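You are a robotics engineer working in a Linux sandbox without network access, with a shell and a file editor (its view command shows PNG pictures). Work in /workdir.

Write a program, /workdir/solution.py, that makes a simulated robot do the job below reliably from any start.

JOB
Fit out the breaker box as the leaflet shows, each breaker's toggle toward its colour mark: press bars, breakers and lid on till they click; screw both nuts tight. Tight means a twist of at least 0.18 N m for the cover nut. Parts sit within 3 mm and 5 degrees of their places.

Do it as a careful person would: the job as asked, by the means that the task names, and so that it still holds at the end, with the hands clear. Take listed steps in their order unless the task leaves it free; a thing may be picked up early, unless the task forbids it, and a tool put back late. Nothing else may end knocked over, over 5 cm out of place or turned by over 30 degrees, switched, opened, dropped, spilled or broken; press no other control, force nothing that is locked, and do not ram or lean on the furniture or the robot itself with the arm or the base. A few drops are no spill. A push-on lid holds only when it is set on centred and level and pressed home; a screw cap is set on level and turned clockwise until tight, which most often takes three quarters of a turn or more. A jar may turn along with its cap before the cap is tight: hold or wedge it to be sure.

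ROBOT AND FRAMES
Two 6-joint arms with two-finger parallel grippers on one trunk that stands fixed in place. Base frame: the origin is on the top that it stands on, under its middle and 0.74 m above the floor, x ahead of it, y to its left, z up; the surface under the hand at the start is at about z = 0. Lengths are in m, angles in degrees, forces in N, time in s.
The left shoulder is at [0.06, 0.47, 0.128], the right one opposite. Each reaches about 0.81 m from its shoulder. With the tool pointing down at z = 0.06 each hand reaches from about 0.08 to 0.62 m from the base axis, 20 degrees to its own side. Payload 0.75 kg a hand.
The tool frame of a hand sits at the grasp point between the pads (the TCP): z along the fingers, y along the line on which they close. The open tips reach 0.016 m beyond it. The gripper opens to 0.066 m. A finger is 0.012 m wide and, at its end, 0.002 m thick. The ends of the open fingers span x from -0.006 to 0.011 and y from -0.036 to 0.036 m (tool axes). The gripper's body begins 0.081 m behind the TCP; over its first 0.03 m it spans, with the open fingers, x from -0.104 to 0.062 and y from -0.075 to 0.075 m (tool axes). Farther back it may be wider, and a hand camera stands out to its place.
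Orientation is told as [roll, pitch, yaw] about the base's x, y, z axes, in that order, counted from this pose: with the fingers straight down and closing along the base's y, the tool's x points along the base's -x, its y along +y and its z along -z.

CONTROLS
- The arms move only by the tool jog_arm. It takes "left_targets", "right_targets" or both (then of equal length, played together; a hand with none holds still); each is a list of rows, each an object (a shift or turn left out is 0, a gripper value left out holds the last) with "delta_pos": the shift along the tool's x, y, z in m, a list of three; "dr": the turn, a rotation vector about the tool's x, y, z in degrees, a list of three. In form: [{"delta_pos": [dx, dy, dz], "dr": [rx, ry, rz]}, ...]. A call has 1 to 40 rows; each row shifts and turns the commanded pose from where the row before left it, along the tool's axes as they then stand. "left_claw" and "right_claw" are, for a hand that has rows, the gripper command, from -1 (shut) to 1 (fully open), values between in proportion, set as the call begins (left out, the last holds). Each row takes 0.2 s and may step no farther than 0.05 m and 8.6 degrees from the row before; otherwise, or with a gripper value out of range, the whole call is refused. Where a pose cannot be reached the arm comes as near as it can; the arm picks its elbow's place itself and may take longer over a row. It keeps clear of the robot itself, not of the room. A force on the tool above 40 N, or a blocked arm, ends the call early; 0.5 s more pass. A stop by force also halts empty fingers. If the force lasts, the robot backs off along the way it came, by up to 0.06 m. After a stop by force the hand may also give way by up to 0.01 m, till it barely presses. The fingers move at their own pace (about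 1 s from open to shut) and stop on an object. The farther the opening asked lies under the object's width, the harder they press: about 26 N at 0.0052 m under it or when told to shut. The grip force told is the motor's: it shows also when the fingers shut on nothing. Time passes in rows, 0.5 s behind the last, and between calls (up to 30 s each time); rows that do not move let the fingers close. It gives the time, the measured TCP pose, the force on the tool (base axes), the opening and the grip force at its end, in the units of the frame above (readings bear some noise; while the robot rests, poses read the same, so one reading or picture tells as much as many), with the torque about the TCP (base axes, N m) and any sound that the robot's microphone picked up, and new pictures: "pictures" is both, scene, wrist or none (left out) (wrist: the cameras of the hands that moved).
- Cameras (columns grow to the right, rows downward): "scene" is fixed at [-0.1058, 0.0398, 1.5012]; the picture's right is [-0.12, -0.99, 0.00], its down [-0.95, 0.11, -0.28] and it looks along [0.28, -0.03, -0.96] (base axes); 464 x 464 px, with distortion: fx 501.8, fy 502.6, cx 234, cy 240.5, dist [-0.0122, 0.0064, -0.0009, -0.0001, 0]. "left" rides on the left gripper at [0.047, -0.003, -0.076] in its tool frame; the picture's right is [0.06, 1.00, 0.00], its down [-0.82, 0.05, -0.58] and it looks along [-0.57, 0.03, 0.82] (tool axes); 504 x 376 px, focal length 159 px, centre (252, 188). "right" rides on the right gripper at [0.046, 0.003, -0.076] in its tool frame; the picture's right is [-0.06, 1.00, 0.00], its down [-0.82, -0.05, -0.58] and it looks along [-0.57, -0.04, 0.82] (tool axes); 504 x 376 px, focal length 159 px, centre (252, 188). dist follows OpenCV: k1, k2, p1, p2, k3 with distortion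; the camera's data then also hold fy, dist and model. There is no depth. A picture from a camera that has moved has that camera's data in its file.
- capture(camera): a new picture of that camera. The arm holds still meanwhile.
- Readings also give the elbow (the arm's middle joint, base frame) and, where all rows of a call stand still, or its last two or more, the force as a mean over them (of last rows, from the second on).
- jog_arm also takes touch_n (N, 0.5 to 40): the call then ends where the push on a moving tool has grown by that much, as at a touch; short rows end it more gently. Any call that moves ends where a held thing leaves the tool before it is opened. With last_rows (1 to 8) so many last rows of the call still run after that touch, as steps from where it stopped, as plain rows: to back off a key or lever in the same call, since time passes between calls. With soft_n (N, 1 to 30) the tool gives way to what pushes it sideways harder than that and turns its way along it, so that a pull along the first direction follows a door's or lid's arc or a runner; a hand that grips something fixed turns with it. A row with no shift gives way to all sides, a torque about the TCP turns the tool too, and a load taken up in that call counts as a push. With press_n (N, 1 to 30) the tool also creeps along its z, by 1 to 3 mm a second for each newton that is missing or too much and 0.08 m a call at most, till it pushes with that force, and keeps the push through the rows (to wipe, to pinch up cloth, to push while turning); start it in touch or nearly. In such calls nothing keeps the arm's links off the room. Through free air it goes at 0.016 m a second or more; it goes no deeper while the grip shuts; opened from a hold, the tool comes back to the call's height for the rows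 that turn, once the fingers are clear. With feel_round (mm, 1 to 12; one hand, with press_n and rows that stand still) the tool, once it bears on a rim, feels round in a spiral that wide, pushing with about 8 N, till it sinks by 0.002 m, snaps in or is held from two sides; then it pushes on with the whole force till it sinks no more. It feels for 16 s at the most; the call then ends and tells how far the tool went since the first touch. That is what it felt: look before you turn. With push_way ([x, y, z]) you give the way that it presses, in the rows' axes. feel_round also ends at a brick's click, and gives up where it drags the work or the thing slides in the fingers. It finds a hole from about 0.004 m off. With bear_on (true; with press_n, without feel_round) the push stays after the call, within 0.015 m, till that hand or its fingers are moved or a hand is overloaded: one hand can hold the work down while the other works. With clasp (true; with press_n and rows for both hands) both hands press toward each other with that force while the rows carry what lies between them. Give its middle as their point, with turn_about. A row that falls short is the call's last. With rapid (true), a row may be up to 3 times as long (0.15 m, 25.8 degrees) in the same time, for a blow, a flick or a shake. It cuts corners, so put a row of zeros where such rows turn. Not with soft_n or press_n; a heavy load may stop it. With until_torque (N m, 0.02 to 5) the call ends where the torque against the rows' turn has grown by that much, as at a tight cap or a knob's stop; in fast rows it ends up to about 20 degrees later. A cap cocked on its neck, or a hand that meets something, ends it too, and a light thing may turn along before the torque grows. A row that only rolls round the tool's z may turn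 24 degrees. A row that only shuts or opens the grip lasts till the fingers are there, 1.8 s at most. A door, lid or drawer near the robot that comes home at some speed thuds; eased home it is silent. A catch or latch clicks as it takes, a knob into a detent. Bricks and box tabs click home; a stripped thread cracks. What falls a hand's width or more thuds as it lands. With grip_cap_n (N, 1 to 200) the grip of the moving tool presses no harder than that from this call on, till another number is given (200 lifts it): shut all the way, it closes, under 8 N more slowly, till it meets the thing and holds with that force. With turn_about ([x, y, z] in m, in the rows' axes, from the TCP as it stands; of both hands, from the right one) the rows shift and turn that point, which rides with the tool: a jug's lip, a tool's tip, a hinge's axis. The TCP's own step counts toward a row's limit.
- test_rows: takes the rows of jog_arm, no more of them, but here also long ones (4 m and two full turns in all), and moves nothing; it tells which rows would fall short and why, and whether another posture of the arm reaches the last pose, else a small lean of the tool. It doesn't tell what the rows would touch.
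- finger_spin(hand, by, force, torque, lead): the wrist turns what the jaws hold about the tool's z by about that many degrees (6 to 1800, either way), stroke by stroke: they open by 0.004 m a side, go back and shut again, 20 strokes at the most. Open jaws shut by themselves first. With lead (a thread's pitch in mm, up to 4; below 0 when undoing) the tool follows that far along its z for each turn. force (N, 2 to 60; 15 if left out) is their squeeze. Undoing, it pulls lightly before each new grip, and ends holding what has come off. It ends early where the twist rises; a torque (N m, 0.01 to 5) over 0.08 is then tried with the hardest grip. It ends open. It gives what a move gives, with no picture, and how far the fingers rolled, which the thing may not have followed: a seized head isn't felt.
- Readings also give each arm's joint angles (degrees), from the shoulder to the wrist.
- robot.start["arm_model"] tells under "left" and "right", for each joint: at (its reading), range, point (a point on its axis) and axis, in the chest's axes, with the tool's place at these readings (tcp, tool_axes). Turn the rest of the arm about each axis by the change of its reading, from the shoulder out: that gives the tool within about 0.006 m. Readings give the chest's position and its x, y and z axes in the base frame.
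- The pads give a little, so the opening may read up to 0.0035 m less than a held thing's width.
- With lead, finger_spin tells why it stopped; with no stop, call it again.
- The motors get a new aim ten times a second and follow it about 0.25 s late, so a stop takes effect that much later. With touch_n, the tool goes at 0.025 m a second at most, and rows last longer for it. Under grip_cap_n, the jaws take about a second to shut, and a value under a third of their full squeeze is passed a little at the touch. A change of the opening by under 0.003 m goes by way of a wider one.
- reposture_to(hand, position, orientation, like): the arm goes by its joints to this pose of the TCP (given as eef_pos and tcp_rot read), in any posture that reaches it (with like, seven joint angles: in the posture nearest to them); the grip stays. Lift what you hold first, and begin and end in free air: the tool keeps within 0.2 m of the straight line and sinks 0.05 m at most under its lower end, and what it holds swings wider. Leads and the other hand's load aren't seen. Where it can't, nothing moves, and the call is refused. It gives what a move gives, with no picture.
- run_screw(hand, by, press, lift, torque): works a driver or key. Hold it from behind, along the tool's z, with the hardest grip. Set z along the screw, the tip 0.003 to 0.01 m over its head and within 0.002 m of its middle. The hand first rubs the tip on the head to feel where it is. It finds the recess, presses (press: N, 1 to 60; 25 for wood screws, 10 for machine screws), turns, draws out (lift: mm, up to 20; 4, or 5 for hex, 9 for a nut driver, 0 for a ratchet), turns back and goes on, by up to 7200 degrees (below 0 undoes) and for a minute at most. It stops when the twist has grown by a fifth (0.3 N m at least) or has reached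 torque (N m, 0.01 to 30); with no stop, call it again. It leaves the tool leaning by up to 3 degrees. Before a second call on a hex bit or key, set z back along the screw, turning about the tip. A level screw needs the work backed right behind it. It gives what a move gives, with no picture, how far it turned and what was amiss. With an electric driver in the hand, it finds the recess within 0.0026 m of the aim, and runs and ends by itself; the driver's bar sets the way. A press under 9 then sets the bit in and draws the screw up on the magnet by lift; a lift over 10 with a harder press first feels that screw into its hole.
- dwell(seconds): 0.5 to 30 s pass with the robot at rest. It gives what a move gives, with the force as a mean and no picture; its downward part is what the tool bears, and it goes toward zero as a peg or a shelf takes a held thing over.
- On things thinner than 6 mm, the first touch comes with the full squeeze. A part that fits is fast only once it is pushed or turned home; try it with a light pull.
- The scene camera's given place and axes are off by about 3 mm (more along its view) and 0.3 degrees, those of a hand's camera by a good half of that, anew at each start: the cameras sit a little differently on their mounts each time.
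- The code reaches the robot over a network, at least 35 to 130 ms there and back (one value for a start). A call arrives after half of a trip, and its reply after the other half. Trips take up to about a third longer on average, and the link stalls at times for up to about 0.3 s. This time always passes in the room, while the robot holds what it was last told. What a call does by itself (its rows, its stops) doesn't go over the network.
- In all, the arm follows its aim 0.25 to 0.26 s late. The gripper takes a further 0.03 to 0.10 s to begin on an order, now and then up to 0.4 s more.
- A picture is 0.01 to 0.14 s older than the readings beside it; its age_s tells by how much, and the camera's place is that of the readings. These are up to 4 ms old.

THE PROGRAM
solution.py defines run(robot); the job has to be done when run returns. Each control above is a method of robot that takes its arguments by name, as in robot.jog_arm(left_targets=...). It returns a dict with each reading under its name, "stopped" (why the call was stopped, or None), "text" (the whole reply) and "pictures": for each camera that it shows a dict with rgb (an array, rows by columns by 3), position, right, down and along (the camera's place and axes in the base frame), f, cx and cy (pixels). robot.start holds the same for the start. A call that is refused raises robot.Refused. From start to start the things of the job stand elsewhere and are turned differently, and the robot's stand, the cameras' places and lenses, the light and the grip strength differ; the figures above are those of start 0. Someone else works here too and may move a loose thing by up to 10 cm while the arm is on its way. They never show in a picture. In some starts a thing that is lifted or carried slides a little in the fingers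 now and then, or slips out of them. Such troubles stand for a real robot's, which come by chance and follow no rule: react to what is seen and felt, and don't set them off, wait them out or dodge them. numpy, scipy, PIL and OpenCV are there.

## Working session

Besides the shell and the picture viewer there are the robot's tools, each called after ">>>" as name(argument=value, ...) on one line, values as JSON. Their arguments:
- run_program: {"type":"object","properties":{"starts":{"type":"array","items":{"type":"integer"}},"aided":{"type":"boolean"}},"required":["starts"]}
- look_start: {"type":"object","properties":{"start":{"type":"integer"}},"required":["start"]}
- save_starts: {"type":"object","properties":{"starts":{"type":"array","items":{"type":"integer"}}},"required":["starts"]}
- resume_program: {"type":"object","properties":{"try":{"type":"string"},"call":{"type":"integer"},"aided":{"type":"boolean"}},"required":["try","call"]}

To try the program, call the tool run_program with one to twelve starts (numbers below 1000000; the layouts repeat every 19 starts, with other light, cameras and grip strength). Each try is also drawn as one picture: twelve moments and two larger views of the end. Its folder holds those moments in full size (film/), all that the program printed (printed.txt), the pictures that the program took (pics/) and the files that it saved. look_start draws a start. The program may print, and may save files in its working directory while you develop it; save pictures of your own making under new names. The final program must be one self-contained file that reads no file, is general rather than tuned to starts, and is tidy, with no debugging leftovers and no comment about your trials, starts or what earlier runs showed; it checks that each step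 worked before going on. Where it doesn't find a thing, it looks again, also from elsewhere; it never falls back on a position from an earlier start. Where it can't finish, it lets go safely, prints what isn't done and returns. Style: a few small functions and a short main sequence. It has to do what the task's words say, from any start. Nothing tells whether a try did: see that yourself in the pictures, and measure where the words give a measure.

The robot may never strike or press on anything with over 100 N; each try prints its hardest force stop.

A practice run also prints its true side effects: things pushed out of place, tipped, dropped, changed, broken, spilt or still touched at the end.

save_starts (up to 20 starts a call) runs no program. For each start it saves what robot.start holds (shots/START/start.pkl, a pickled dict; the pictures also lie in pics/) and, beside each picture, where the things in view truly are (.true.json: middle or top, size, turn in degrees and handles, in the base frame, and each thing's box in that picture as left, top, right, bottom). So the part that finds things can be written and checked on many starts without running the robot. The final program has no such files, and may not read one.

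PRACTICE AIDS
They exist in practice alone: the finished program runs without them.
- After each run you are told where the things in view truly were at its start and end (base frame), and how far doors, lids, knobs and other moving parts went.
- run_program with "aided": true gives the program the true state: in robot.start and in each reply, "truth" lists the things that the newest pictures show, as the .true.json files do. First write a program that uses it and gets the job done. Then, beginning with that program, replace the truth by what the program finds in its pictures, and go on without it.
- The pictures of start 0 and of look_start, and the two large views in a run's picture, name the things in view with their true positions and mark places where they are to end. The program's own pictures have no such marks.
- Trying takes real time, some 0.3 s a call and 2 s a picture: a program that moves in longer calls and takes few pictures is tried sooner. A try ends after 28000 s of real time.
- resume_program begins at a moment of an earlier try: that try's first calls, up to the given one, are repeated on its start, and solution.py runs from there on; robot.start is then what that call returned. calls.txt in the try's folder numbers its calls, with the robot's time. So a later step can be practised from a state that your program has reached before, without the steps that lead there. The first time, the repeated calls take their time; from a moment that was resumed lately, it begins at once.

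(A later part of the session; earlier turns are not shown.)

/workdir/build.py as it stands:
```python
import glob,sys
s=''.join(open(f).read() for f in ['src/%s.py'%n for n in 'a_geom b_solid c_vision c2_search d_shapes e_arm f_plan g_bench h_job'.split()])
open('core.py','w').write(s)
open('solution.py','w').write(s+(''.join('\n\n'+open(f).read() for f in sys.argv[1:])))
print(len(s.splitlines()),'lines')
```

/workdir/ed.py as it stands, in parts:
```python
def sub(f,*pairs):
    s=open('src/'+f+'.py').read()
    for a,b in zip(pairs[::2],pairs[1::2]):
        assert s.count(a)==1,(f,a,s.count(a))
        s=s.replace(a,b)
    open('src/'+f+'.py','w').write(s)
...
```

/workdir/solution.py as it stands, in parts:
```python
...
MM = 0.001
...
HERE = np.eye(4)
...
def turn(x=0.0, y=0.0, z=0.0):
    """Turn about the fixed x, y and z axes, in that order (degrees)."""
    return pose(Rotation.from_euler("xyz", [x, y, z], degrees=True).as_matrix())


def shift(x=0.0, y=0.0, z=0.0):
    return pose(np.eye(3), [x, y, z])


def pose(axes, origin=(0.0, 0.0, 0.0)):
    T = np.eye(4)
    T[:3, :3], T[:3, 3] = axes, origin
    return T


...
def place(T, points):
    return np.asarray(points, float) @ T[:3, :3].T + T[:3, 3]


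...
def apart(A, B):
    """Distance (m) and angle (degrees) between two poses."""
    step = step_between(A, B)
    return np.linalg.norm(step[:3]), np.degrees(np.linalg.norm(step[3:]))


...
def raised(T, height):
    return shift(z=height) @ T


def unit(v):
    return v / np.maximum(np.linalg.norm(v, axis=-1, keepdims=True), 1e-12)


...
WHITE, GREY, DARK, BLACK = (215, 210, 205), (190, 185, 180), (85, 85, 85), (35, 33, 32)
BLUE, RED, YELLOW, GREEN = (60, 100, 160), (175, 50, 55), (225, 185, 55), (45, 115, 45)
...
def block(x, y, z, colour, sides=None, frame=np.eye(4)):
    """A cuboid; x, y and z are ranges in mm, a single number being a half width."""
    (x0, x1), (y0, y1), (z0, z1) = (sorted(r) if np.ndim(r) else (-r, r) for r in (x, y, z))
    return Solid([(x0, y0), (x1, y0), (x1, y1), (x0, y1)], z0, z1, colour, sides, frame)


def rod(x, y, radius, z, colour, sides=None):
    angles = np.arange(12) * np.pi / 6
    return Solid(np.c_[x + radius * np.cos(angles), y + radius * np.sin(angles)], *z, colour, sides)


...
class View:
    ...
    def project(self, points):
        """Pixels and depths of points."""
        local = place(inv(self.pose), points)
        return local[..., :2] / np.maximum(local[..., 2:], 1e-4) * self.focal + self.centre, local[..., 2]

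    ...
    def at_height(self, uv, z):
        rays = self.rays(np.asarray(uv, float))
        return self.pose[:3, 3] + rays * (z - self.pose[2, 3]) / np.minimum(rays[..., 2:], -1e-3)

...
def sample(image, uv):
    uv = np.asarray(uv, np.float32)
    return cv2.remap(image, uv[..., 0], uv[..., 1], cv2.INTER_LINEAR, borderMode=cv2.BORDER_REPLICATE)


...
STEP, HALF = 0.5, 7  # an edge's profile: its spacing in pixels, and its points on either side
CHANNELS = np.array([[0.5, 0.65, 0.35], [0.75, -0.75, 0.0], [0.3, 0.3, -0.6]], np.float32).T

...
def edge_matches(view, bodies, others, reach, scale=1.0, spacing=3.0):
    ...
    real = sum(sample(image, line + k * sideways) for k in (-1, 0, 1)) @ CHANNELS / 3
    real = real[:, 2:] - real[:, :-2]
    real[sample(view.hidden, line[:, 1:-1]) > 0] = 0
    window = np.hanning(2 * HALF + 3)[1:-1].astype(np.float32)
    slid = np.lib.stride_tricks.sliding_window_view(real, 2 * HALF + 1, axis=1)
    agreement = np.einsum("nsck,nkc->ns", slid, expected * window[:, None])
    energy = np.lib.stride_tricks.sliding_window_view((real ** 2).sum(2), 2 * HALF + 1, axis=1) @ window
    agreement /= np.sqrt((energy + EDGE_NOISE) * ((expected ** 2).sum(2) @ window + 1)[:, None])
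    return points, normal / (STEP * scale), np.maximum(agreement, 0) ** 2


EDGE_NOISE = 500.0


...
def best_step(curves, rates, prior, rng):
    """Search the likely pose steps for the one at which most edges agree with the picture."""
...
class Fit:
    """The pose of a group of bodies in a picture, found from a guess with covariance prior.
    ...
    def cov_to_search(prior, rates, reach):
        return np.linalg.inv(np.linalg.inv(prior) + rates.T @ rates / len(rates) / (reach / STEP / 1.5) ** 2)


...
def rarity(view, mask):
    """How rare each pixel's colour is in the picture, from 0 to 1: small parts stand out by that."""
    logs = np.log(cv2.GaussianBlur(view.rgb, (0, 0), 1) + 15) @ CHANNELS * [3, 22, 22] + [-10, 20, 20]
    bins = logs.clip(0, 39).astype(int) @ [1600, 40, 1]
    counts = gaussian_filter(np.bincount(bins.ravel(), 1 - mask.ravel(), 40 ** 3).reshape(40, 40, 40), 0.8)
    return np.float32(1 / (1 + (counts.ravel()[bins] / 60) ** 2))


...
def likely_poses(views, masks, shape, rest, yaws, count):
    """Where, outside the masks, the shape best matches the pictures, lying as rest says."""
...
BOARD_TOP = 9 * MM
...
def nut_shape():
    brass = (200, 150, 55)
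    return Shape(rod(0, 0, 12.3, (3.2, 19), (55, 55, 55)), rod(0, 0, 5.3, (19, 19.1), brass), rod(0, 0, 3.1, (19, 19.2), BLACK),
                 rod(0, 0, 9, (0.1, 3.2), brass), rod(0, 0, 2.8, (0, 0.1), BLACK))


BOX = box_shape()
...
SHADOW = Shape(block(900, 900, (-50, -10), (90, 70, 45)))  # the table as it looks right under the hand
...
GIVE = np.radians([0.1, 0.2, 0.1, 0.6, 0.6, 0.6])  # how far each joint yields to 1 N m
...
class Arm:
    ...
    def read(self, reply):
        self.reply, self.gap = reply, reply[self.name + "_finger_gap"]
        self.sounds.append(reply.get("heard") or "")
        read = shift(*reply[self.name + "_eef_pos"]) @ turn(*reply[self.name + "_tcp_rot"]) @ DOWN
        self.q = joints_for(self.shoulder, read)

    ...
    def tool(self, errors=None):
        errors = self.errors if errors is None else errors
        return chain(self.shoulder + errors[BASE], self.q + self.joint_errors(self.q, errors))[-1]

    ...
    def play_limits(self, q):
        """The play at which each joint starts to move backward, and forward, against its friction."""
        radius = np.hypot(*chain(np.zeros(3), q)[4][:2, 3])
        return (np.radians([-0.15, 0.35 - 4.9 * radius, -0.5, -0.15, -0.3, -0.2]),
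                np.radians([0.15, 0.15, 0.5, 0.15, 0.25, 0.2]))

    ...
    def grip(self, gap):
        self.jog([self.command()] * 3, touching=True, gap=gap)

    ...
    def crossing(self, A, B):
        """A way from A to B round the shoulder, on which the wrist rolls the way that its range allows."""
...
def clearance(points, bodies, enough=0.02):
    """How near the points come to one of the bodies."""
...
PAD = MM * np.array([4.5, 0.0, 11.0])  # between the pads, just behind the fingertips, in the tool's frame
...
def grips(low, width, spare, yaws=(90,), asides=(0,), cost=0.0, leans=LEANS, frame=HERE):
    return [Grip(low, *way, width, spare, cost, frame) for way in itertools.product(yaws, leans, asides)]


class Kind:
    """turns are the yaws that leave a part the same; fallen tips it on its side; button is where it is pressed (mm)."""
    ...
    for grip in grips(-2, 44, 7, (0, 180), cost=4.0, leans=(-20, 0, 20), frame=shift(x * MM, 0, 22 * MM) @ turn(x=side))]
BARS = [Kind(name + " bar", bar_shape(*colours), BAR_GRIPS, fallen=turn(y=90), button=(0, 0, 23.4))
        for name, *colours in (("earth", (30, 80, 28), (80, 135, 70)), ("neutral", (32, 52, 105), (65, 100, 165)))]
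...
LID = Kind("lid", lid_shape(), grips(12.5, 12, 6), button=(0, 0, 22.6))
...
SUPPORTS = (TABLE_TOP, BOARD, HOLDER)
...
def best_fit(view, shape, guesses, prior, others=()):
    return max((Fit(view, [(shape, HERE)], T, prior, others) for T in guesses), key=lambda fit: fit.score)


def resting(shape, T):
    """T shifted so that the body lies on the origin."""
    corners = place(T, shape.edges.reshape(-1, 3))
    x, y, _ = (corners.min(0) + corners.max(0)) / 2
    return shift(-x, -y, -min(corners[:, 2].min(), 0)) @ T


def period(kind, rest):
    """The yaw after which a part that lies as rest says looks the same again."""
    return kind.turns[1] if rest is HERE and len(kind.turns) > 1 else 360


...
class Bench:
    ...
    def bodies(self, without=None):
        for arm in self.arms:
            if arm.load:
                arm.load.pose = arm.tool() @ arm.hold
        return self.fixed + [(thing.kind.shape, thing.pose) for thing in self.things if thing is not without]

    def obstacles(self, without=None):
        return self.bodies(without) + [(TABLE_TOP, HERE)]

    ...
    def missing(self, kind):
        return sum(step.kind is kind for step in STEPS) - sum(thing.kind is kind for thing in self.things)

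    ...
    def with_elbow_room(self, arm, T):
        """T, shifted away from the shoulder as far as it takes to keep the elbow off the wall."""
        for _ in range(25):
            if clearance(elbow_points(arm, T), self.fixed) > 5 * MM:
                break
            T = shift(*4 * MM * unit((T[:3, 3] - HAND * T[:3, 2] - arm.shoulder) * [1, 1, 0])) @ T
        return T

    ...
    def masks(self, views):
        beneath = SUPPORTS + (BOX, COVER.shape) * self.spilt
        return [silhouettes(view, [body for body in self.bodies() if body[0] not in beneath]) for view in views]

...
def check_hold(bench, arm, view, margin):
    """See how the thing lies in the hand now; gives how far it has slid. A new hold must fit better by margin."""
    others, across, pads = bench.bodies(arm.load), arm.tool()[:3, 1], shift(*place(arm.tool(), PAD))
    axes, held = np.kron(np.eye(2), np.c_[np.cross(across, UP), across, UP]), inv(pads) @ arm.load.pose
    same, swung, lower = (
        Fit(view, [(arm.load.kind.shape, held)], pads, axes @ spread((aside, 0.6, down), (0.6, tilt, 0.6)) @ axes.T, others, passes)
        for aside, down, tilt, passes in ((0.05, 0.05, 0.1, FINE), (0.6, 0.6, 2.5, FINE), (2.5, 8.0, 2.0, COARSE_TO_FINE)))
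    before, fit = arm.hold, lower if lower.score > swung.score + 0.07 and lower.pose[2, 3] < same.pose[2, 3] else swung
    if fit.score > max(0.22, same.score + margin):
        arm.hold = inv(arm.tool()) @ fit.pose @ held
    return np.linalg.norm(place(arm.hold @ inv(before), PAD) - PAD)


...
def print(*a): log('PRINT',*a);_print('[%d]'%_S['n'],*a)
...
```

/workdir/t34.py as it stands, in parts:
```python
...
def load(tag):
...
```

```bash
cd /workdir; cat src/g_bench.py
```

```text
# ---------------------------------------------------------------- what is known of the table, and looking about

HEADROOM = Shape(block(900, 900, (0, 82), WOOD))  # as high as any loose part, wherever it may have been put
SUPPORTS = (TABLE_TOP, BOARD, HOLDER)
COARSE_TO_FINE = ((28, 3.0), (12, 2.0), (5, 1.0), (2, 1.0))
FINE = COARSE_TO_FINE[2:]


def parking_pose(arm):
    return shift(0.29, 0.44 * arm.side, 0.17) @ DOWN


def best_fit(view, shape, guesses, prior, others=()):
    return max((Fit(view, [(shape, HERE)], T, prior, others) for T in guesses), key=lambda fit: fit.score)


def resting(shape, T):
    """T shifted so that the body lies on the origin."""
    corners = place(T, shape.edges.reshape(-1, 3))
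    x, y, _ = (corners.min(0) + corners.max(0)) / 2
    return shift(-x, -y, -min(corners[:, 2].min(), 0)) @ T


def period(kind, rest):
    """The yaw after which a part that lies as rest says looks the same again."""
    return kind.turns[1] if rest is HERE and len(kind.turns) > 1 else 360


def either_way(kind, T):
    """The poses that are easily mistaken for each other."""
    if kind is NUT or (kind in BARS and abs(T[2, 2]) < 0.5):
        return [T, T @ shift(z=kind.shape.high[2]) @ turn(x=180)]
    if kind in BARS:
        return [T @ shift(y=k * SCREW_PITCH * MM) for k in (0, -1, 1)]
    return [T, T @ turn(z=180)] if len(kind.turns) == 1 else [T]


def identify(views, masks, kind, guess, others):
    """Check a guess in the pictures that show it best; gives a merit and the pose."""
    points = place(guess, kind.points[::3])[None]
    ranks = np.argsort([-clearness(view, points, mask).mean() for view, mask in zip(views, masks)])
    views, prior = [views[k] for k in ranks[:4]], spread((4, 4, 3), 5)
    fits = [best_fit(view, kind.shape, either_way(kind, guess), prior, others) for view in views[:2]]
    best = max(fits, key=lambda fit: fit.score)
    if best.score < 0.15:
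        return 0.0, guess
    if apart(guess, best.pose)[0] > 5 * MM or apart(guess, best.pose)[1] > 5:
        fits = [max(fit, best_fit(view, kind.shape, [best.pose], prior, others), key=lambda fit: fit.score) for view, fit in zip(views, fits)]
        best = max(fits, key=lambda fit: fit.score)
    fits += [best_fit(view, kind.shape, [best.pose], spread(2, 2), others) for view in views[2:]]
    scores = np.array([fit.score for fit in fits])
    hues = {alike: np.average([hue_error(view, alike.shape, fit.pose, others) for view, fit in zip(views, fits)], weights=scores)
            for alike in next((group for group in LOOK_ALIKES if kind in group), [kind])}
    return (np.sort(scores)[1:].mean() - hues[kind]) * (hues[kind] == min(hues.values())), best.pose


class Bench:
    def __init__(self, robot):
        self.robot, self.sounds, self.things, self.fixed = robot, [], [], []
        self.arms = [Arm(robot, name, self.sounds) for name in ("left", "right")]
        self.box, self.busy, self.surveys, self.miscount = None, None, 0, 0
        self.spilt = False  # whether a part may have fallen into the box or onto it
        self.phantoms = []  # things that were seen from afar but could not be taken
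        self.setbacks = []  # tool poses at which the present step has gone wrong

    def bodies(self, without=None):
        for arm in self.arms:
            if arm.load:
                arm.load.pose = arm.tool() @ arm.hold
        return self.fixed + [(thing.kind.shape, thing.pose) for thing in self.things if thing is not without]

    def obstacles(self, without=None):
        return self.bodies(without) + [(TABLE_TOP, HERE)]

    def loose(self, kind):
        return [thing for thing in self.things if thing.kind is kind and not thing.step]

    def missing(self, kind):
        return sum(step.kind is kind for step in STEPS) - sum(thing.kind is kind for thing in self.things)

    def at_box(self, T, margin):
        return bool((np.abs((inv(self.box) @ T)[:2, 3]) < BOX.high[:2] + margin).all())

    def propped(self, kind, T):
        """T, raised as far as a part there would be sunk in what it lies on."""
        return raised(T, -clearance(place(T, kind.points), [body for body in self.obstacles() if body[0] in SUPPORTS], 0.0))

    def reluctance(self, T):
        """The cost of trying again in the way that has just failed."""
        return sum(5 * np.exp(-(apart(T, P)[1] / 25) ** 2) for P in self.setbacks if np.linalg.norm((T - P)[:2, 3]) < 0.025)

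    def clicks(self, since):
        """The sounds of latches since then: a snap as one takes, a pop as one lets go."""
        return re.findall("snap|pop", " ".join(self.sounds[since:]))

    def open_latches(self):
        """How many of the parts that have been put in are not held by their latches."""
        fitted = sum(bool(thing.step and thing.kind.button) for thing in self.things)
        return fitted - self.clicks(0).count("snap") + self.clicks(0).count("pop") - self.miscount

    # -- getting about

    def with_elbow_room(self, arm, T):
        """T, shifted away from the shoulder as far as it takes to keep the elbow off the wall."""
        for _ in range(25):
            if clearance(elbow_points(arm, T), self.fixed) > 5 * MM:
                break
            T = shift(*4 * MM * unit((T[:3, 3] - HAND * T[:3, 2] - arm.shoulder) * [1, 1, 0])) @ T
        return T

    def route(self, arm, T):
        """Up, across at the least height that leaves room, and down to T."""
        points = hand_points(arm.gap, FULL_GAP)
        if arm.load:
            points = np.r_[points, place(arm.hold, arm.load.kind.points)]
        here, obstacles, most = arm.tool(), self.bodies(arm.load) + [(HEADROOM, HERE)], -np.inf
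        for height in np.arange(0.12, 0.27, 0.012):
            way = [self.with_elbow_room(arm, P) for P in arm.crossing(*(raised(P, max(0.0, height - P[2, 3])) for P in (here, T)))]
            room = min(clearance(place(arm.within_reach(P), points), obstacles) for P in way)
            if room > most + MM:
                most, across = room, way
            if most > 0.018:
                break
        poses = line(here, across[0], 0.025, 7) + across + line(across[-1], T, 0.025, 7)
        return [arm.within_reach(P) for P in poses[:-1]] + [T]

    def go(self, arm, T, gap=None):
        """Take one arm to T, once the other one is out of the way."""
        if self.busy is not arm:
            self.park()
        self.busy = arm
        arm.follow(self.route(arm, T), gap=gap)

    def park(self):
        if self.busy:
            self.go(self.busy, parking_pose(self.busy))
        self.busy = None

    # -- finding the box and the parts

    def find_box(self):
        for reach in (0.0, 0.05):
            for arm in self.arms:
                arm.move(shift(reach, 0, 0.03) @ parking_pose(arm), gap=FULL_GAP)
            view = View(self.robot.capture(camera="scene")["pictures"]["scene"])
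            guesses = [T @ turn(z=yaw) for T in likely_poses([view], [view.hidden], BOX, shift(z=BOARD_TOP), 360, 3) for yaw in (0, 180)]
            box = best_fit(view, BOX, guesses, spread((6, 6, 0.1), (0.01, 0.01, 2)))
            if box.score > 0.25:
                break
        else:
            raise Mishap("the box is not to be seen")
        self.box, floor = box.pose, raised(box.pose, -BOARD_TOP)
        guesses = [floor @ shift(0.263, y) for y in np.arange(-0.14, 0.15, 0.02)]
        leaflet = best_fit(view, LEAFLET, guesses, spread((8, 12, 0.1), (0.01, 0.01, 2)))
        self.fixed = [(BOX, self.box), (BOARD, self.box), (BRACKETS, self.box), (HOLDER, self.box @ shift(0.195)),
                      (LEAFLET, leaflet.pose), (WALLS, shift(*floor[:2, 3])), (STAND, HERE),
                      *((ARM_BASE, shift(*arm.shoulder[:2])) for arm in self.arms)]

    def sight_box(self, arm, view):
        """Correct the arm's errors by where its picture shows the box and what is fitted in it."""
        marks = [(BOX, self.box)] + [(thing.kind.shape, thing.pose) for thing in self.things if thing.step]
        others = [body for body in self.bodies() if not any(body[1] is T and body[0] is shape for shape, T in marks)]
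        origin = shift(*arm.tool()[:3, 3])
        rates, marks = arm.sight_rates(origin), [(shape, inv(origin) @ T) for shape, T in marks]
        best, enough = None, 0.3
        for slid in (0.4, 8.0):  # that the box has slid far is believed only if it fits clearly better
            doubt = arm.doubt + np.diag(slid * SLIDING) ** 2
            prior = rates @ doubt @ rates.T
            vague = np.trace(prior[:3, :3]) > (5 * MM) ** 2 or np.trace(prior[3:, 3:]) > np.radians(1.2) ** 2
            fit = Fit(view, marks, origin, prior, others, COARSE_TO_FINE if vague else FINE)
            best = (fit, doubt) if fit.score > enough else best
            enough = max(0.4, fit.score + 0.04)
        if best:
            fit, arm.doubt = best
            arm.learn(rates, step_between(origin, fit.pose), fit.cov)
            arm.aim(view)
        return bool(best)

    def calibrate(self, arm):
        """Look at the box from several sides, and so learn the arm's errors."""
        seen = 0
        for yaw, pitch, roll in ((0, 0, 10), (90, 20, 0), (-80, -25, 0), (0, 25, 20), (45, 0, 0), (-40, 10, 10), (0, 0, 0)):
            T = turn(z=-yaw * arm.side) @ turn(x=-roll * arm.side) @ turn(y=-pitch) @ DOWN @ shift(-0.025, 0, -0.11)
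            self.go(arm, arm.within_reach(raised(self.box, 0.01) @ T))
            seen += self.sight_box(arm, arm.look())
            if seen == 4:
                return
        raise Mishap(f"the {arm.name} hand's camera does not find the box")

    def survey(self, near):
        """Pictures of the whole table, or of the part near a point; each survey looks from other places."""
        views, (farther, inward) = [], np.array([(0, 0), (0.04, 0.055), (0.08, 0.025)][self.surveys % 3])
        self.surveys += 1
        for arm in sorted(self.arms, key=lambda arm: arm is not self.busy):
            for row, y in enumerate(self.box[1, 3] + arm.side * (np.arange(0.015, 0.57, 0.11) - inward)):
                for x in (0.24 + farther, 0.47 - farther / 2)[::(-1) ** row]:
                    if near is None or (np.hypot(x - near[0], y - near[1]) < 0.24 and arm.side * (near[1] - self.box[1, 3]) > -0.1):
                        self.go(arm, arm.within_reach(shift(x, y, 0.15) @ turn(z=-90 * arm.side) @ DOWN), FULL_GAP)
                        views.append(arm.look())
        return views

    def strike_off(self, thing):
        self.things.remove(thing)
        self.phantoms.append(thing)

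    def suspicion(self, kind, T):
        """What speaks against a part at T: the wall of the box would run through it, or it was sought there in vain."""
        points = place(inv(self.box) @ T, kind.points)
        beyond = (np.abs(points[points[:, 2] < 9 * MM, :2]) - BOX.high[:2]).max(1)
        in_vain = sum(thing.kind is kind and apart(thing.pose, T)[0] < 0.012 for thing in self.phantoms)
        return 0.25 * ((beyond < -4 * MM).any() and (beyond > 4 * MM).any()) + 0.1 * in_vain

    def accept(self, views, kind, guesses):
        """Add the best of the guesses that the pictures bear out, as many as are missing."""
        others, masks = self.bodies(), self.masks(views)
        found = [identify(views, masks, kind, T, others) for T in guesses]
        for merit, T in sorted(((merit - self.suspicion(kind, T), T) for merit, T in found), key=lambda find: -find[0]):
            taken = any(thing.overlaps(kind, T) for thing in self.things if not (thing.step and thing.kind is COVER))
            if merit > (0.12 if kind in BARS else 0.27) and self.missing(kind) and not taken:
                self.things.append(Thing(kind, self.propped(kind, T)))

    def masks(self, views):
        beneath = SUPPORTS + (BOX, COVER.shape) * self.spilt
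        return [silhouettes(view, [body for body in self.bodies() if body[0] not in beneath]) for view in views]

    def search(self, views):
        """Add what is missing and can be made out; gives the most likely places of what still is not."""
        covered = any(thing.step and thing.kind is COVER for thing in self.things)
        hunches, levels = [], [0.7 * BOARD_TOP] + [0.08 if covered else 0.02] * self.spilt
        for kind, rest in [(kind, HERE) for kind in KINDS] + [(kind, kind.fallen) for kind in KINDS]:
            if self.missing(kind) and rest is not None:
                guesses = [T for level in levels for T in likely_poses(
                    views, self.masks(views), kind.shape, raised(resting(kind.shape, rest), level), period(kind, rest), self.missing(kind) + 7)]
                self.accept(views, kind, guesses)
                hunches += [(kind, T) for T in guesses[:self.missing(kind) + 1]]
        return [T for kind, T in hunches if self.missing(kind)]

    def close_ups(self, T):
        """Pictures of a place from two sides, as far as there is room for that."""
        ways = [(arm, arm.within_reach(shift(*T[:2, 3], 0.135) @ turn(z=yaw) @ DOWN @ shift(0.04)))
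                for arm in self.arms for yaw in range(0, 360, 45)]
        costs = [stance_cost(arm, P, hand_points(FULL_GAP), self.obstacles(), 0.0) + (arm is not self.busy) for arm, P in ways]
        for k in np.argsort(costs)[:2]:
            if costs[k] < 4:
                self.go(*ways[k], FULL_GAP)
                yield ways[k][0].look()

    def take_stock(self, near=None):
        """Find the loose parts anew, at first only those near a point; look on while any is missing."""
        views = []
        for _ in range(2 if near is None else 3):
            views += self.survey(near)
            for thing in list(self.things):
                if not thing.step and (near is None or np.linalg.norm(thing.pose[:2, 3] - near[:2]) < 0.1):
                    self.things.remove(thing)
                    self.accept(views, thing.kind, [thing.pose])
            for hunch in self.search(views)[:5]:
                views += self.close_ups(hunch)
            self.search(views)
            if not any(map(self.missing, KINDS)):
                return
            near = None
        self.phantoms.clear()
        self.search(views)

    def free_spots(self, thing, rest):
        """Poses, at a few roomy places on the board, in which the thing can be set down lying as rest says."""
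        kind, others = thing.kind, [body for body in self.bodies(thing) if body[0] is not BOARD]
        grid = [self.box @ shift(x, y) for x in np.arange(-0.08, 0.19, 0.02) for y in np.arange(-0.4, 0.41, 0.02)]
        room = [clearance(place(T, np.outer([0.005, 0.02, 0.06], UP)), others, 0.06) - 0.04 * apart(T, self.box)[0] for T in grid]
        places = []
        for (count, aside), k in itertools.product(((2, 0.08), (9, np.inf)), np.argsort(room)[::-1]):  # two between the arms
            if len(places) < count and abs(grid[k][1, 3]) < aside and all(apart(grid[k], T)[0] > 0.09 for T in places):
                places.append(grid[k])
        for T, yaw in itertools.product(places, range(0, period(kind, rest), 30)):
            spot = T @ turn(z=yaw) @ resting(kind.shape, rest)
            on_board = place(inv(self.box) @ spot, kind.points)[:, :2]
            if (on_board > BOARD.low[:2]).all() and (on_board < BOARD.high[:2]).all() \
                    and clearance(place(spot, kind.points), others) > 0.012:
                yield spot
```

```bash
cd /workdir; python3 build.py; cat > unused.py <<'E'
import ast,collections,re
s=open('solution.py').read();t=ast.parse(s)
defs=collections.Counter();uses=collections.Counter()
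for n in ast.walk(t):
    if isinstance(n,(ast.FunctionDef,ast.ClassDef)): defs[n.name]+=1
    elif isinstance(n,ast.Name): (defs if isinstance(n.ctx,ast.Store) else uses)[n.id]+=1
    elif isinstance(n,ast.Attribute): (defs if isinstance(n.ctx,ast.Store) else uses)[n.attr]+=1
    elif isinstance(n,ast.alias): defs[n.asname or n.name]+=1
print('never used',[k for k in defs if not uses[k]])
for f in ast.walk(t):
    if isinstance(f,ast.FunctionDef):
        st={n.id for n in ast.walk(f) if isinstance(n,ast.Name) and isinstance(n.ctx,ast.Store)}|{a.arg for a in f.args.args}
        ld={n.id for n in ast.walk(f) if isinstance(n,ast.Name) and isinstance(n.ctx,ast.Load)}
        if st-ld-{'_','self'}: print(f.name,st-ld-{'_','self'})
print('long',[(i+1,len(l)) for i,l in enumerate(s.splitlines()) if len(l)>130])
print('big',sorted(((f.end_lineno-f.lineno+1,f.name) for f in ast.walk(t) if isinstance(f,ast.FunctionDef)),reverse=True)[:8])
print(re.findall(r'open\(|truth|pickle|import os',s))
E
python3 unused.py; grep -n "#" solution.py | grep -v -- "-----" | cut -c1-170
```

```text
1646 lines
never used ['run', '__init__', 'at_height', 'GREEN', '_']
long [(424, 132), (969, 142), (1039, 131), (1067, 137), (1118, 132), (1154, 144), (1233, 133), (1277, 135), (1312, 132), (1328, 132)]
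big [(31, 'edge_matches'), (29, 'pick_up'), (27, 'cast'), (26, 'plan'), (22, 'sink'), (22, 'press'), (21, 'screw_down'), (21, 'make_fast')]
[]
69:DOWN = turn(y=180)  # the tool with its fingers straight down, closing along y
248:STEP, HALF = 0.5, 7  # an edge's profile: its spacing in pixels, and its points on either side
380:TABLE = np.array([[0.06, -0.76], [0.68, 0.76]])  # corners of the area that is searched
475:MARKS = (BLUE, RED, YELLOW, YELLOW, BLUE, RED, YELLOW)  # from the main block on
476:SCREW_PITCH = 10.4  # along a terminal bar
544:SHADOW = Shape(block(900, 900, (-50, -10), (90, 70, 45)))  # the table as it looks right under the hand
550:ARM_BASE = Shape(rod(0, 0, 108, (0, 15), BLACK), rod(0, 0, 95, (0, 165), BLACK))  # with the room that the arm keeps from it
555:# What is learnt: joint offsets, joint slack, sag of shoulder and elbow, camera mount, place of the base.
559:SLIDING = np.r_[np.radians(0.03), np.zeros(19), MM, MM, 0.3 * MM]  # how the errors change as the box slides by 1 mm
565:GIVE = np.radians([0.1, 0.2, 0.1, 0.6, 0.6, 0.6])  # how far each joint yields to 1 N m
578:        self.load, self.hold, self.width = None, None, 0.0  # the thing held, its pose in the tool's frame, its width
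582:        self.play = np.zeros(6)  # how far each joint's command lies beyond its reading in free air
583:        self.strain = np.zeros(6)  # and how much farther while the tool pushes
593:    # -- calibration
646:    # -- motion
840:PAD = MM * np.array([4.5, 0.0, 11.0])  # between the pads, just behind the fingertips, in the tool's frame
841:TIP = MM * np.array([4.5, 0.0, 16.0])  # the end of the shut fingers
873:    grip for x, side in itertools.product((-36, 36), (-90, 90))  # by one end, for a breaker that lies hemmed in
884:KINDS = [COVER, COMB, *BREAKERS.values(), MAIN, LID, *BARS, NUT]  # the plainest first
886:NUT_RUN = 6.5 * MM  # from where a nut comes to rest on its stud down to the cover
924:HEADROOM = Shape(block(900, 900, (0, 82), WOOD))  # as high as any loose part, wherever it may have been put
983:        self.spilt = False  # whether a part may have fallen into the box or onto it
984:        self.phantoms = []  # things that were seen from afar but could not be taken
985:        self.setbacks = []  # tool poses at which the present step has gone wrong
1022:    # -- getting about
1060:    # -- finding the box and the parts
1087:        for slid in (0.4, 8.0):  # that the box has slid far is believed only if it fits clearly better
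1193:        for (count, aside), k in itertools.product(((2, 0.08), (9, np.inf)), np.argsort(room)[::-1]):  # two between the arms
1245:    upright = [(arm, grip) for arm, grip in holds if grip.tool[2, 2] < -0.85]  # from the side, a nut's place is hard to judge
1267:SEATED = 2.4 * MM  # a thing that is no higher over its aim has got there
1355:    if arm.gap > gap + MM:  # the fingers have slipped down round something wider
1386:    if arm.load.kind is COMB:  # it stands only in the slots of its holder
1400:# Where to feel for an opening, one try after the other: x and y in mm, yaw in degrees.
1442:    if not thing.clicked or step.kind in BARS:  # under pressure the fingers would slip down round a bar's socket
1456:        if move.final and move.thing.kind is COVER:  # it will hide the box, so the arm learns that place beforehand
```

```bash
cd /workdir; cp -r src old/src_030; cp solution.py old/sol_030.py; awk 'length>125{print NR": "$0}' solution.py; grep -n "at_height\|GREEN" *.py src/*.py | grep -v "^solution\|^core" | cut -c1-120 | head -20
```

```text
316:     return padded[np.arange(len(curves)), np.clip(np.rint(shifts + padded.shape[1] // 2), 0, padded.shape[1] - 1).astype(int)]
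363:             step = best_step(curves, rates, self.cov_to_search(prior, rates, reach / scale), rng) if reach > 3 else np.zeros(6)
424:         image = sample(np.dstack([cv2.GaussianBlur(view.rgb, (0, 0), 0.25 * cell / MM), rarity(view, mask)]), view.project(grid)[0])
469:     return np.linalg.norm(unit(sample(view.rgb, uv)[own] + 20) - unit(colours[own] + 20), axis=1).mean() if own.any() else 1.0
535:     return Shape(rod(0, 0, 12.3, (3.2, 19), (55, 55, 55)), rod(0, 0, 5.3, (19, 19.1), brass), rod(0, 0, 3.1, (19, 19.2), BLACK),
548: WALLS = Shape(block((465, 600), 800, (0, 900), GREY), *(block((-500, 600), (s * 668, s * 800), (0, 900), GREY) for s in (-1, 1)))
721:         q[1] = self.q[1] + (height - self.tool()[2, 3]) / lever + self.play_limits(self.q)[push > 0][1] - push * GIVE[1] * lever
882: NUT = Kind("nut", nut_shape(), grips(4, 25, 8) + grips(7.5, 25, 8, leans=(-140, -130, 130, 140)), range(0, 360, 30), turn(x=90))
969:         fits = [max(fit, best_fit(view, kind.shape, [best.pose], prior, others), key=lambda fit: fit.score) for view, fit in zip(views, fits)]
973:     hues = {alike: np.average([hue_error(view, alike.shape, fit.pose, others) for view, fit in zip(views, fits)], weights=scores)
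1039:             way = [self.with_elbow_room(arm, P) for P in arm.crossing(*(raised(P, max(0.0, height - P[2, 3])) for P in (here, T)))]
1067:             guesses = [T @ turn(z=yaw) for T in likely_poses([view], [view.hidden], BOX, shift(z=BOARD_TOP), 360, 3) for yaw in (0, 180)]
1118:                     if near is None or (np.hypot(x - near[0], y - near[1]) < 0.24 and arm.side * (near[1] - self.box[1, 3]) > -0.1):
1154:                     views, self.masks(views), kind.shape, raised(resting(kind.shape, rest), level), period(kind, rest), self.missing(kind) + 7)]
1163:         costs = [stance_cost(arm, P, hand_points(FULL_GAP), self.obstacles(), 0.0) + (arm is not self.busy) for arm, P in ways]
1191:         room = [clearance(place(T, np.outer([0.005, 0.02, 0.06], UP)), others, 0.06) - 0.04 * apart(T, self.box)[0] for T in grid]
1233:         costs.update({hold: (cost + onward, T) for hold, (cost, T) in there.items() if cost + onward < costs.get(hold, [np.inf])[0]})
1245:     upright = [(arm, grip) for arm, grip in holds if grip.tool[2, 2] < -0.85]  # from the side, a nut's place is hard to judge
1277:     fit, others = max(((best_fit(view, shape, [thing.pose], prior, others), others) for others in (bodies, bodies + [(SHADOW, HERE)])),
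1312:         Fit(view, [(arm.load.kind.shape, held)], pads, axes @ spread((aside, 0.6, down), (0.6, tilt, 0.6)) @ axes.T, others, passes)
1328:     if clearance(place(thing.pose @ grip.tool, grip.taking), [body for body in bench.bodies(thing) if body[0] not in SUPPORTS]) < 0:
1488:     costs = [stance_cost(arm, T, hand_points(0), bodies, 0.03) + (arm is not bench.busy) + 20 * abs(T[1, 2]) for arm, T in ways]
1510:         return sorted((other for other in ([thing] if thing.kind is LID else bench.things) if other.step and other.kind.button),
1524:             bench.go(bench.busy, bench.busy.within_reach(raised(thing.pose, thing.kind.shape.high[2] + 0.05) @ DOWN), FULL_GAP)
models_dev.py:22:def mk_bar(p,col=GREEN):
t18.py:24:  test('old',lambda k:mk((GREEN,BLUE)[k],BRASS,GREY,0))
t18.py:25:  test('brass',lambda k:mk((GREEN,BLUE)[k],(175,115,20),GREY,0))
src/b_solid.py:6:BLUE, RED, YELLOW, GREEN = (60, 100, 160), (175, 50, 55), (225, 185, 55), (45, 115, 45)
src/c_vision.py:29:    def at_height(self, uv, z):
```

```bash
cd /workdir; cat ed.py; cat > tidy1.py <<'E'
exec(open('ed.py').read())
sub('b_solid',"BLUE, RED, YELLOW, GREEN = (60, 100, 160), (175, 50, 55), (225, 185, 55), (45, 115, 45)","BLUE, RED, YELLOW = (60, 100, 160), (175, 50, 55), (225, 185, 55)")
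sub('c_vision','''    def at_height(self, uv, z):
        rays = self.rays(np.asarray(uv, float))
        return self.pose[:3, 3] + rays * (z - self.pose[2, 3]) / np.minimum(rays[..., 2:], -1e-3)

''','',
'''    return padded[np.arange(len(curves)), np.clip(np.rint(shifts + padded.shape[1] // 2), 0, padded.shape[1] - 1).astype(int)]
''','''    columns = np.clip(np.rint(shifts + padded.shape[1] // 2), 0, padded.shape[1] - 1).astype(int)
    return padded[np.arange(len(curves)), columns]
''',
'''            step = best_step(curves, rates, self.cov_to_search(prior, rates, reach / scale), rng) if reach > 3 else np.zeros(6)
''','''            step = np.zeros(6)
            if reach > 3:
                step = best_step(curves, rates, self.cov_to_search(prior, rates, reach / scale), rng)
''',
'''np.maximum(agreement, 0) ** 2


EDGE_NOISE = 500.0
''','''np.maximum(agreement, 0) ** 2
''',
'''CHANNELS = np.array(''','''EDGE_NOISE = 500.0  # a profile with less energy than this is mostly grain
CHANNELS = np.array(''')
sub('c2_search','''        image = sample(np.dstack([cv2.GaussianBlur(view.rgb, (0, 0), 0.25 * cell / MM), rarity(view, mask)]), view.project(grid)[0])
''','''        blurred = cv2.GaussianBlur(view.rgb, (0, 0), 0.25 * cell / MM)
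        image = sample(np.dstack([blurred, rarity(view, mask)]), view.project(grid)[0])
''',
'''    return np.linalg.norm(unit(sample(view.rgb, uv)[own] + 20) - unit(colours[own] + 20), axis=1).mean() if own.any() else 1.0
''','''    if not own.any():
        return 1.0
    return np.linalg.norm(unit(sample(view.rgb, uv)[own] + 20) - unit(colours[own] + 20), axis=1).mean()
''')
sub('d_shapes','''(19, 19.1), brass), rod(0, 0, 3.1, (19, 19.2), BLACK),
                 rod(0, 0, 9,''','''(19, 19.1), brass),
                 rod(0, 0, 3.1, (19, 19.2), BLACK), rod(0, 0, 9,''',
'''(0, 900), GREY), *(block((-500''','''(0, 900), GREY),
              *(block((-500''')
sub('e_arm','''        q[1] = self.q[1] + (height - self.tool()[2, 3]) / lever + self.play_limits(self.q)[push > 0][1] - push * GIVE[1] * lever
''','''        play = self.play_limits(self.q)[push > 0][1]
        q[1] = self.q[1] + (height - self.tool()[2, 3]) / lever + play - push * GIVE[1] * lever
''')
sub('f_plan','''NUT = Kind("nut", nut_shape(), grips(4, 25, 8) + grips(7.5, 25, 8, leans=(-140, -130, 130, 140)), range(0, 360, 30), turn(x=90))
''','''NUT = Kind("nut", nut_shape(), NUT_GRIPS, range(0, 360, 30), turn(x=90))
''','''BARS = [Kind(''','''NUT_GRIPS = grips(4, 25, 8) + grips(7.5, 25, 8, leans=(-140, -130, 130, 140))
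BARS = [Kind(''')
sub('g_bench','''key=lambda fit: fit.score) for view, fit in zip(views, fits)]''','''key=lambda fit: fit.score)
                for view, fit in zip(views, fits)]''',
'''for view, fit in zip(views, fits)], weights=scores)''','''for view, fit in zip(views, fits)],
                              weights=scores)''',
'''            way = [self.with_elbow_room(arm, P) for P in arm.crossing(*(raised(P, max(0.0, height - P[2, 3])) for P in (here, T)))]
''','''            ends = [raised(P, max(0.0, height - P[2, 3])) for P in (here, T)]
            way = [self.with_elbow_room(arm, P) for P in arm.crossing(*ends)]
''',
'''            guesses = [T @ turn(z=yaw) for T in likely_poses([view], [view.hidden], BOX, shift(z=BOARD_TOP), 360, 3) for yaw in (0, 180)]
''','''            likely = likely_poses([view], [view.hidden], BOX, shift(z=BOARD_TOP), 360, 3)
            guesses = [T @ turn(z=yaw) for T in likely for yaw in (0, 180)]
''',
'''                    if near is None or (np.hypot(x - near[0], y - near[1]) < 0.24 and arm.side * (near[1] - self.box[1, 3]) > -0.1):
''','''                    if near is None or (np.hypot(x - near[0], y - near[1]) < 0.24
                                        and arm.side * (near[1] - self.box[1, 3]) > -0.1):
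''',
'''                guesses = [T for level in levels for T in likely_poses(
                    views, self.masks(views), kind.shape, raised(resting(kind.shape, rest), level), period(kind, rest), self.missing(kind) + 7)]
''','''                masks, lying, count = self.masks(views), resting(kind.shape, rest), self.missing(kind) + 7
                guesses = [T for level in levels
                           for T in likely_poses(views, masks, kind.shape, raised(lying, level), period(kind, rest), count)]
''',
'''self.obstacles(), 0.0) + (arm is not self.busy) for arm, P in ways]''','''self.obstacles(), 0.0) + (arm is not self.busy)
                 for arm, P in ways]''',
''' - 0.04 * apart(T, self.box)[0] for T in grid]''',''' - 0.04 * apart(T, self.box)[0]
                for T in grid]''')
sub('h_job','''for hold, (cost, T) in there.items() if cost + onward''','''for hold, (cost, T) in there.items()
                      if cost + onward''',
'''    upright = [(arm, grip) for arm, grip in holds if grip.tool[2, 2] < -0.85]  # from the side, a nut's place is hard to judge
''','''    upright = [(arm, grip) for arm, grip in holds if grip.tool[2, 2] < -0.85]  # from the side, a nut is hard to aim
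''',
'''    fit, others = max(((best_fit(view, shape, [thing.pose], prior, others), others) for others in (bodies, bodies + [(SHADOW, HERE)])),
                      key=lambda pair: pair[0].score)
''','''    fit, others = max(((best_fit(view, shape, [thing.pose], prior, others), others)
                       for others in (bodies, bodies + [(SHADOW, HERE)])), key=lambda pair: pair[0].score)
''',
'''        Fit(view, [(arm.load.kind.shape, held)], pads, axes''','''        Fit(view, [(shape, held)], pads, axes''',
'''    others, across, pads = bench.bodies(arm.load), arm.tool()[:3, 1], shift(*place(arm.tool(), PAD))
''','''    shape, others = arm.load.kind.shape, bench.bodies(arm.load)
    across, pads = arm.tool()[:3, 1], shift(*place(arm.tool(), PAD))
''',
'''    if clearance(place(thing.pose @ grip.tool, grip.taking), [body for body in bench.bodies(thing) if body[0] not in SUPPORTS]) < 0:
''','''    neighbours = [body for body in bench.bodies(thing) if body[0] not in SUPPORTS]
    if clearance(place(thing.pose @ grip.tool, grip.taking), neighbours) < 0:
''',
''' + 20 * abs(T[1, 2]) for arm, T in ways]''',''' + 20 * abs(T[1, 2])
             for arm, T in ways]''',
'''        return sorted((other for other in ([thing] if thing.kind is LID else bench.things) if other.step and other.kind.button),
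''','''        reachable = [thing] if thing.kind is LID else bench.things
        return sorted((other for other in reachable if other.step and other.kind.button),
''')
E
python3 tidy1.py; python3 build.py; python3 unused.py; diff old/sol_030.py solution.py | grep -c '^[<>]'; python3 -c "import solution"; head -12 solution.py
```

```text
def sub(f,*pairs):
    s=open('src/'+f+'.py').read()
    for a,b in zip(pairs[::2],pairs[1::2]):
        assert s.count(a)==1,(f,a,s.count(a))
        s=s.replace(a,b)
    open('src/'+f+'.py','w').write(s)
def cut(f,a,b,new):
    s=open('src/'+f+'.py').read();i=s.index(a);j=s.index(b,i) if b else len(s)
    open('src/'+f+'.py','w').write(s[:i]+new+s[j:])
1662 lines
never used ['run', '__init__', '_']
long []
big [(31, 'edge_matches'), (30, 'pick_up'), (27, 'cast'), (26, 'plan'), (23, 'press'), (22, 'sink'), (22, 'make_fast'), (22, '__init__')]
[]
86
import collections
import contextlib
import itertools
import re

import cv2
import numpy as np
from scipy.ndimage import gaussian_filter
from scipy.spatial.transform import Rotation

MM = 0.001
UP = np.array([0.0, 0.0, 1.0])
```

```bash
cd /workdir; grep -l CRASH runs/02[2-9]_*/log.txt runs/030_*/log.txt; grep -h -A12 CRASH runs/02[2-9]_*/log.txt | grep -E "Error|error" | sort | uniq -c; grep -H "PRINT Stopped\|PRINT Not done" runs/02[2-9]_*/log.txt runs/030_*/log.txt | cut -c1-200; grep -h "PRINT Mishap" runs/02[5-9]_*/log.txt runs/030_*/log.txt | sed 's/.*Mishap: //' | sort | uniq -c | sort -rn
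```

```text
runs/022_start34/log.txt
runs/025_start50/log.txt
runs/026_start55/log.txt
runs/027_start71/log.txt
runs/022_start33/log.txt:[413 619] PRINT Stopped: the comb could not be fitted. Not done: comb, cover, nut, nut, lid.
runs/023_start37/log.txt:[453 812] PRINT Stopped: the yellow breaker could not be fitted. Not done: yellow breaker, comb, cover, nut, nut, lid.
      9 the earth bar is not where it was.
      4 the yellow breaker is no longer held as it was.
      4 the nut is not where it was.
      4 the nut does not go in.
      3 the cover is no longer held as it was.
      2 the yellow breaker has slid in the fingers.
      2 the red breaker is no longer held as it was.
      2 the red breaker has slid in the fingers.
      2 the lid is not where it was.
      2 the earth bar is no longer held as it was.
      2 the blue breaker has slid in the fingers.
      2 no comb is to be seen.
      1 the nut is stuck above the cover.
      1 the nut does not sit in its place.
      1 the neutral bar is not where it was.
      1 the cover has slid in the fingers.
      1 the comb has slid in the fingers.
      1 the blue breaker is no longer held as it was.
      1 stopped in row 6 (right hand): the arm was blocked (upper arm on something outside); the commanded pose is now the measured one.
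      1 stopped in row 4 (right hand): the held thing left the tool; the commanded pose is now the measured one.
      1 stopped in row 16 (right hand): the arm was blocked; the commanded pose is now the measured one.
      1 stopped in row 10 (right hand): the arm was blocked (upper arm on something outside); the commanded pose is now the measured one.
      1 no nut is to be seen.
```

```bash
cd /workdir; python3 - <<'E'
s=open('src/a_geom.py').read()
open('src/a_geom.py','w').write('''"""Fit out the breaker box: bars, main block, breakers, comb, cover, nuts and lid, in the leaflet's order.

The parts are found by matching their shapes with the cameras' pictures. Each arm learns its own errors from
where its camera sees the box. Latches are checked by their clicks, the nuts by the twist that they withstand."""
'''+s)
E
python3 build.py; ls drops.txt resume.txt probe.txt 2>&1 | cut -c1-60; cp solution.py old/sol_031.py
```

```text
1666 lines
ls: cannot access 'drops.txt': No such file or directory
ls: cannot access 'resume.txt': No such file or directory
ls: cannot access 'probe.txt': No such file or directory
```

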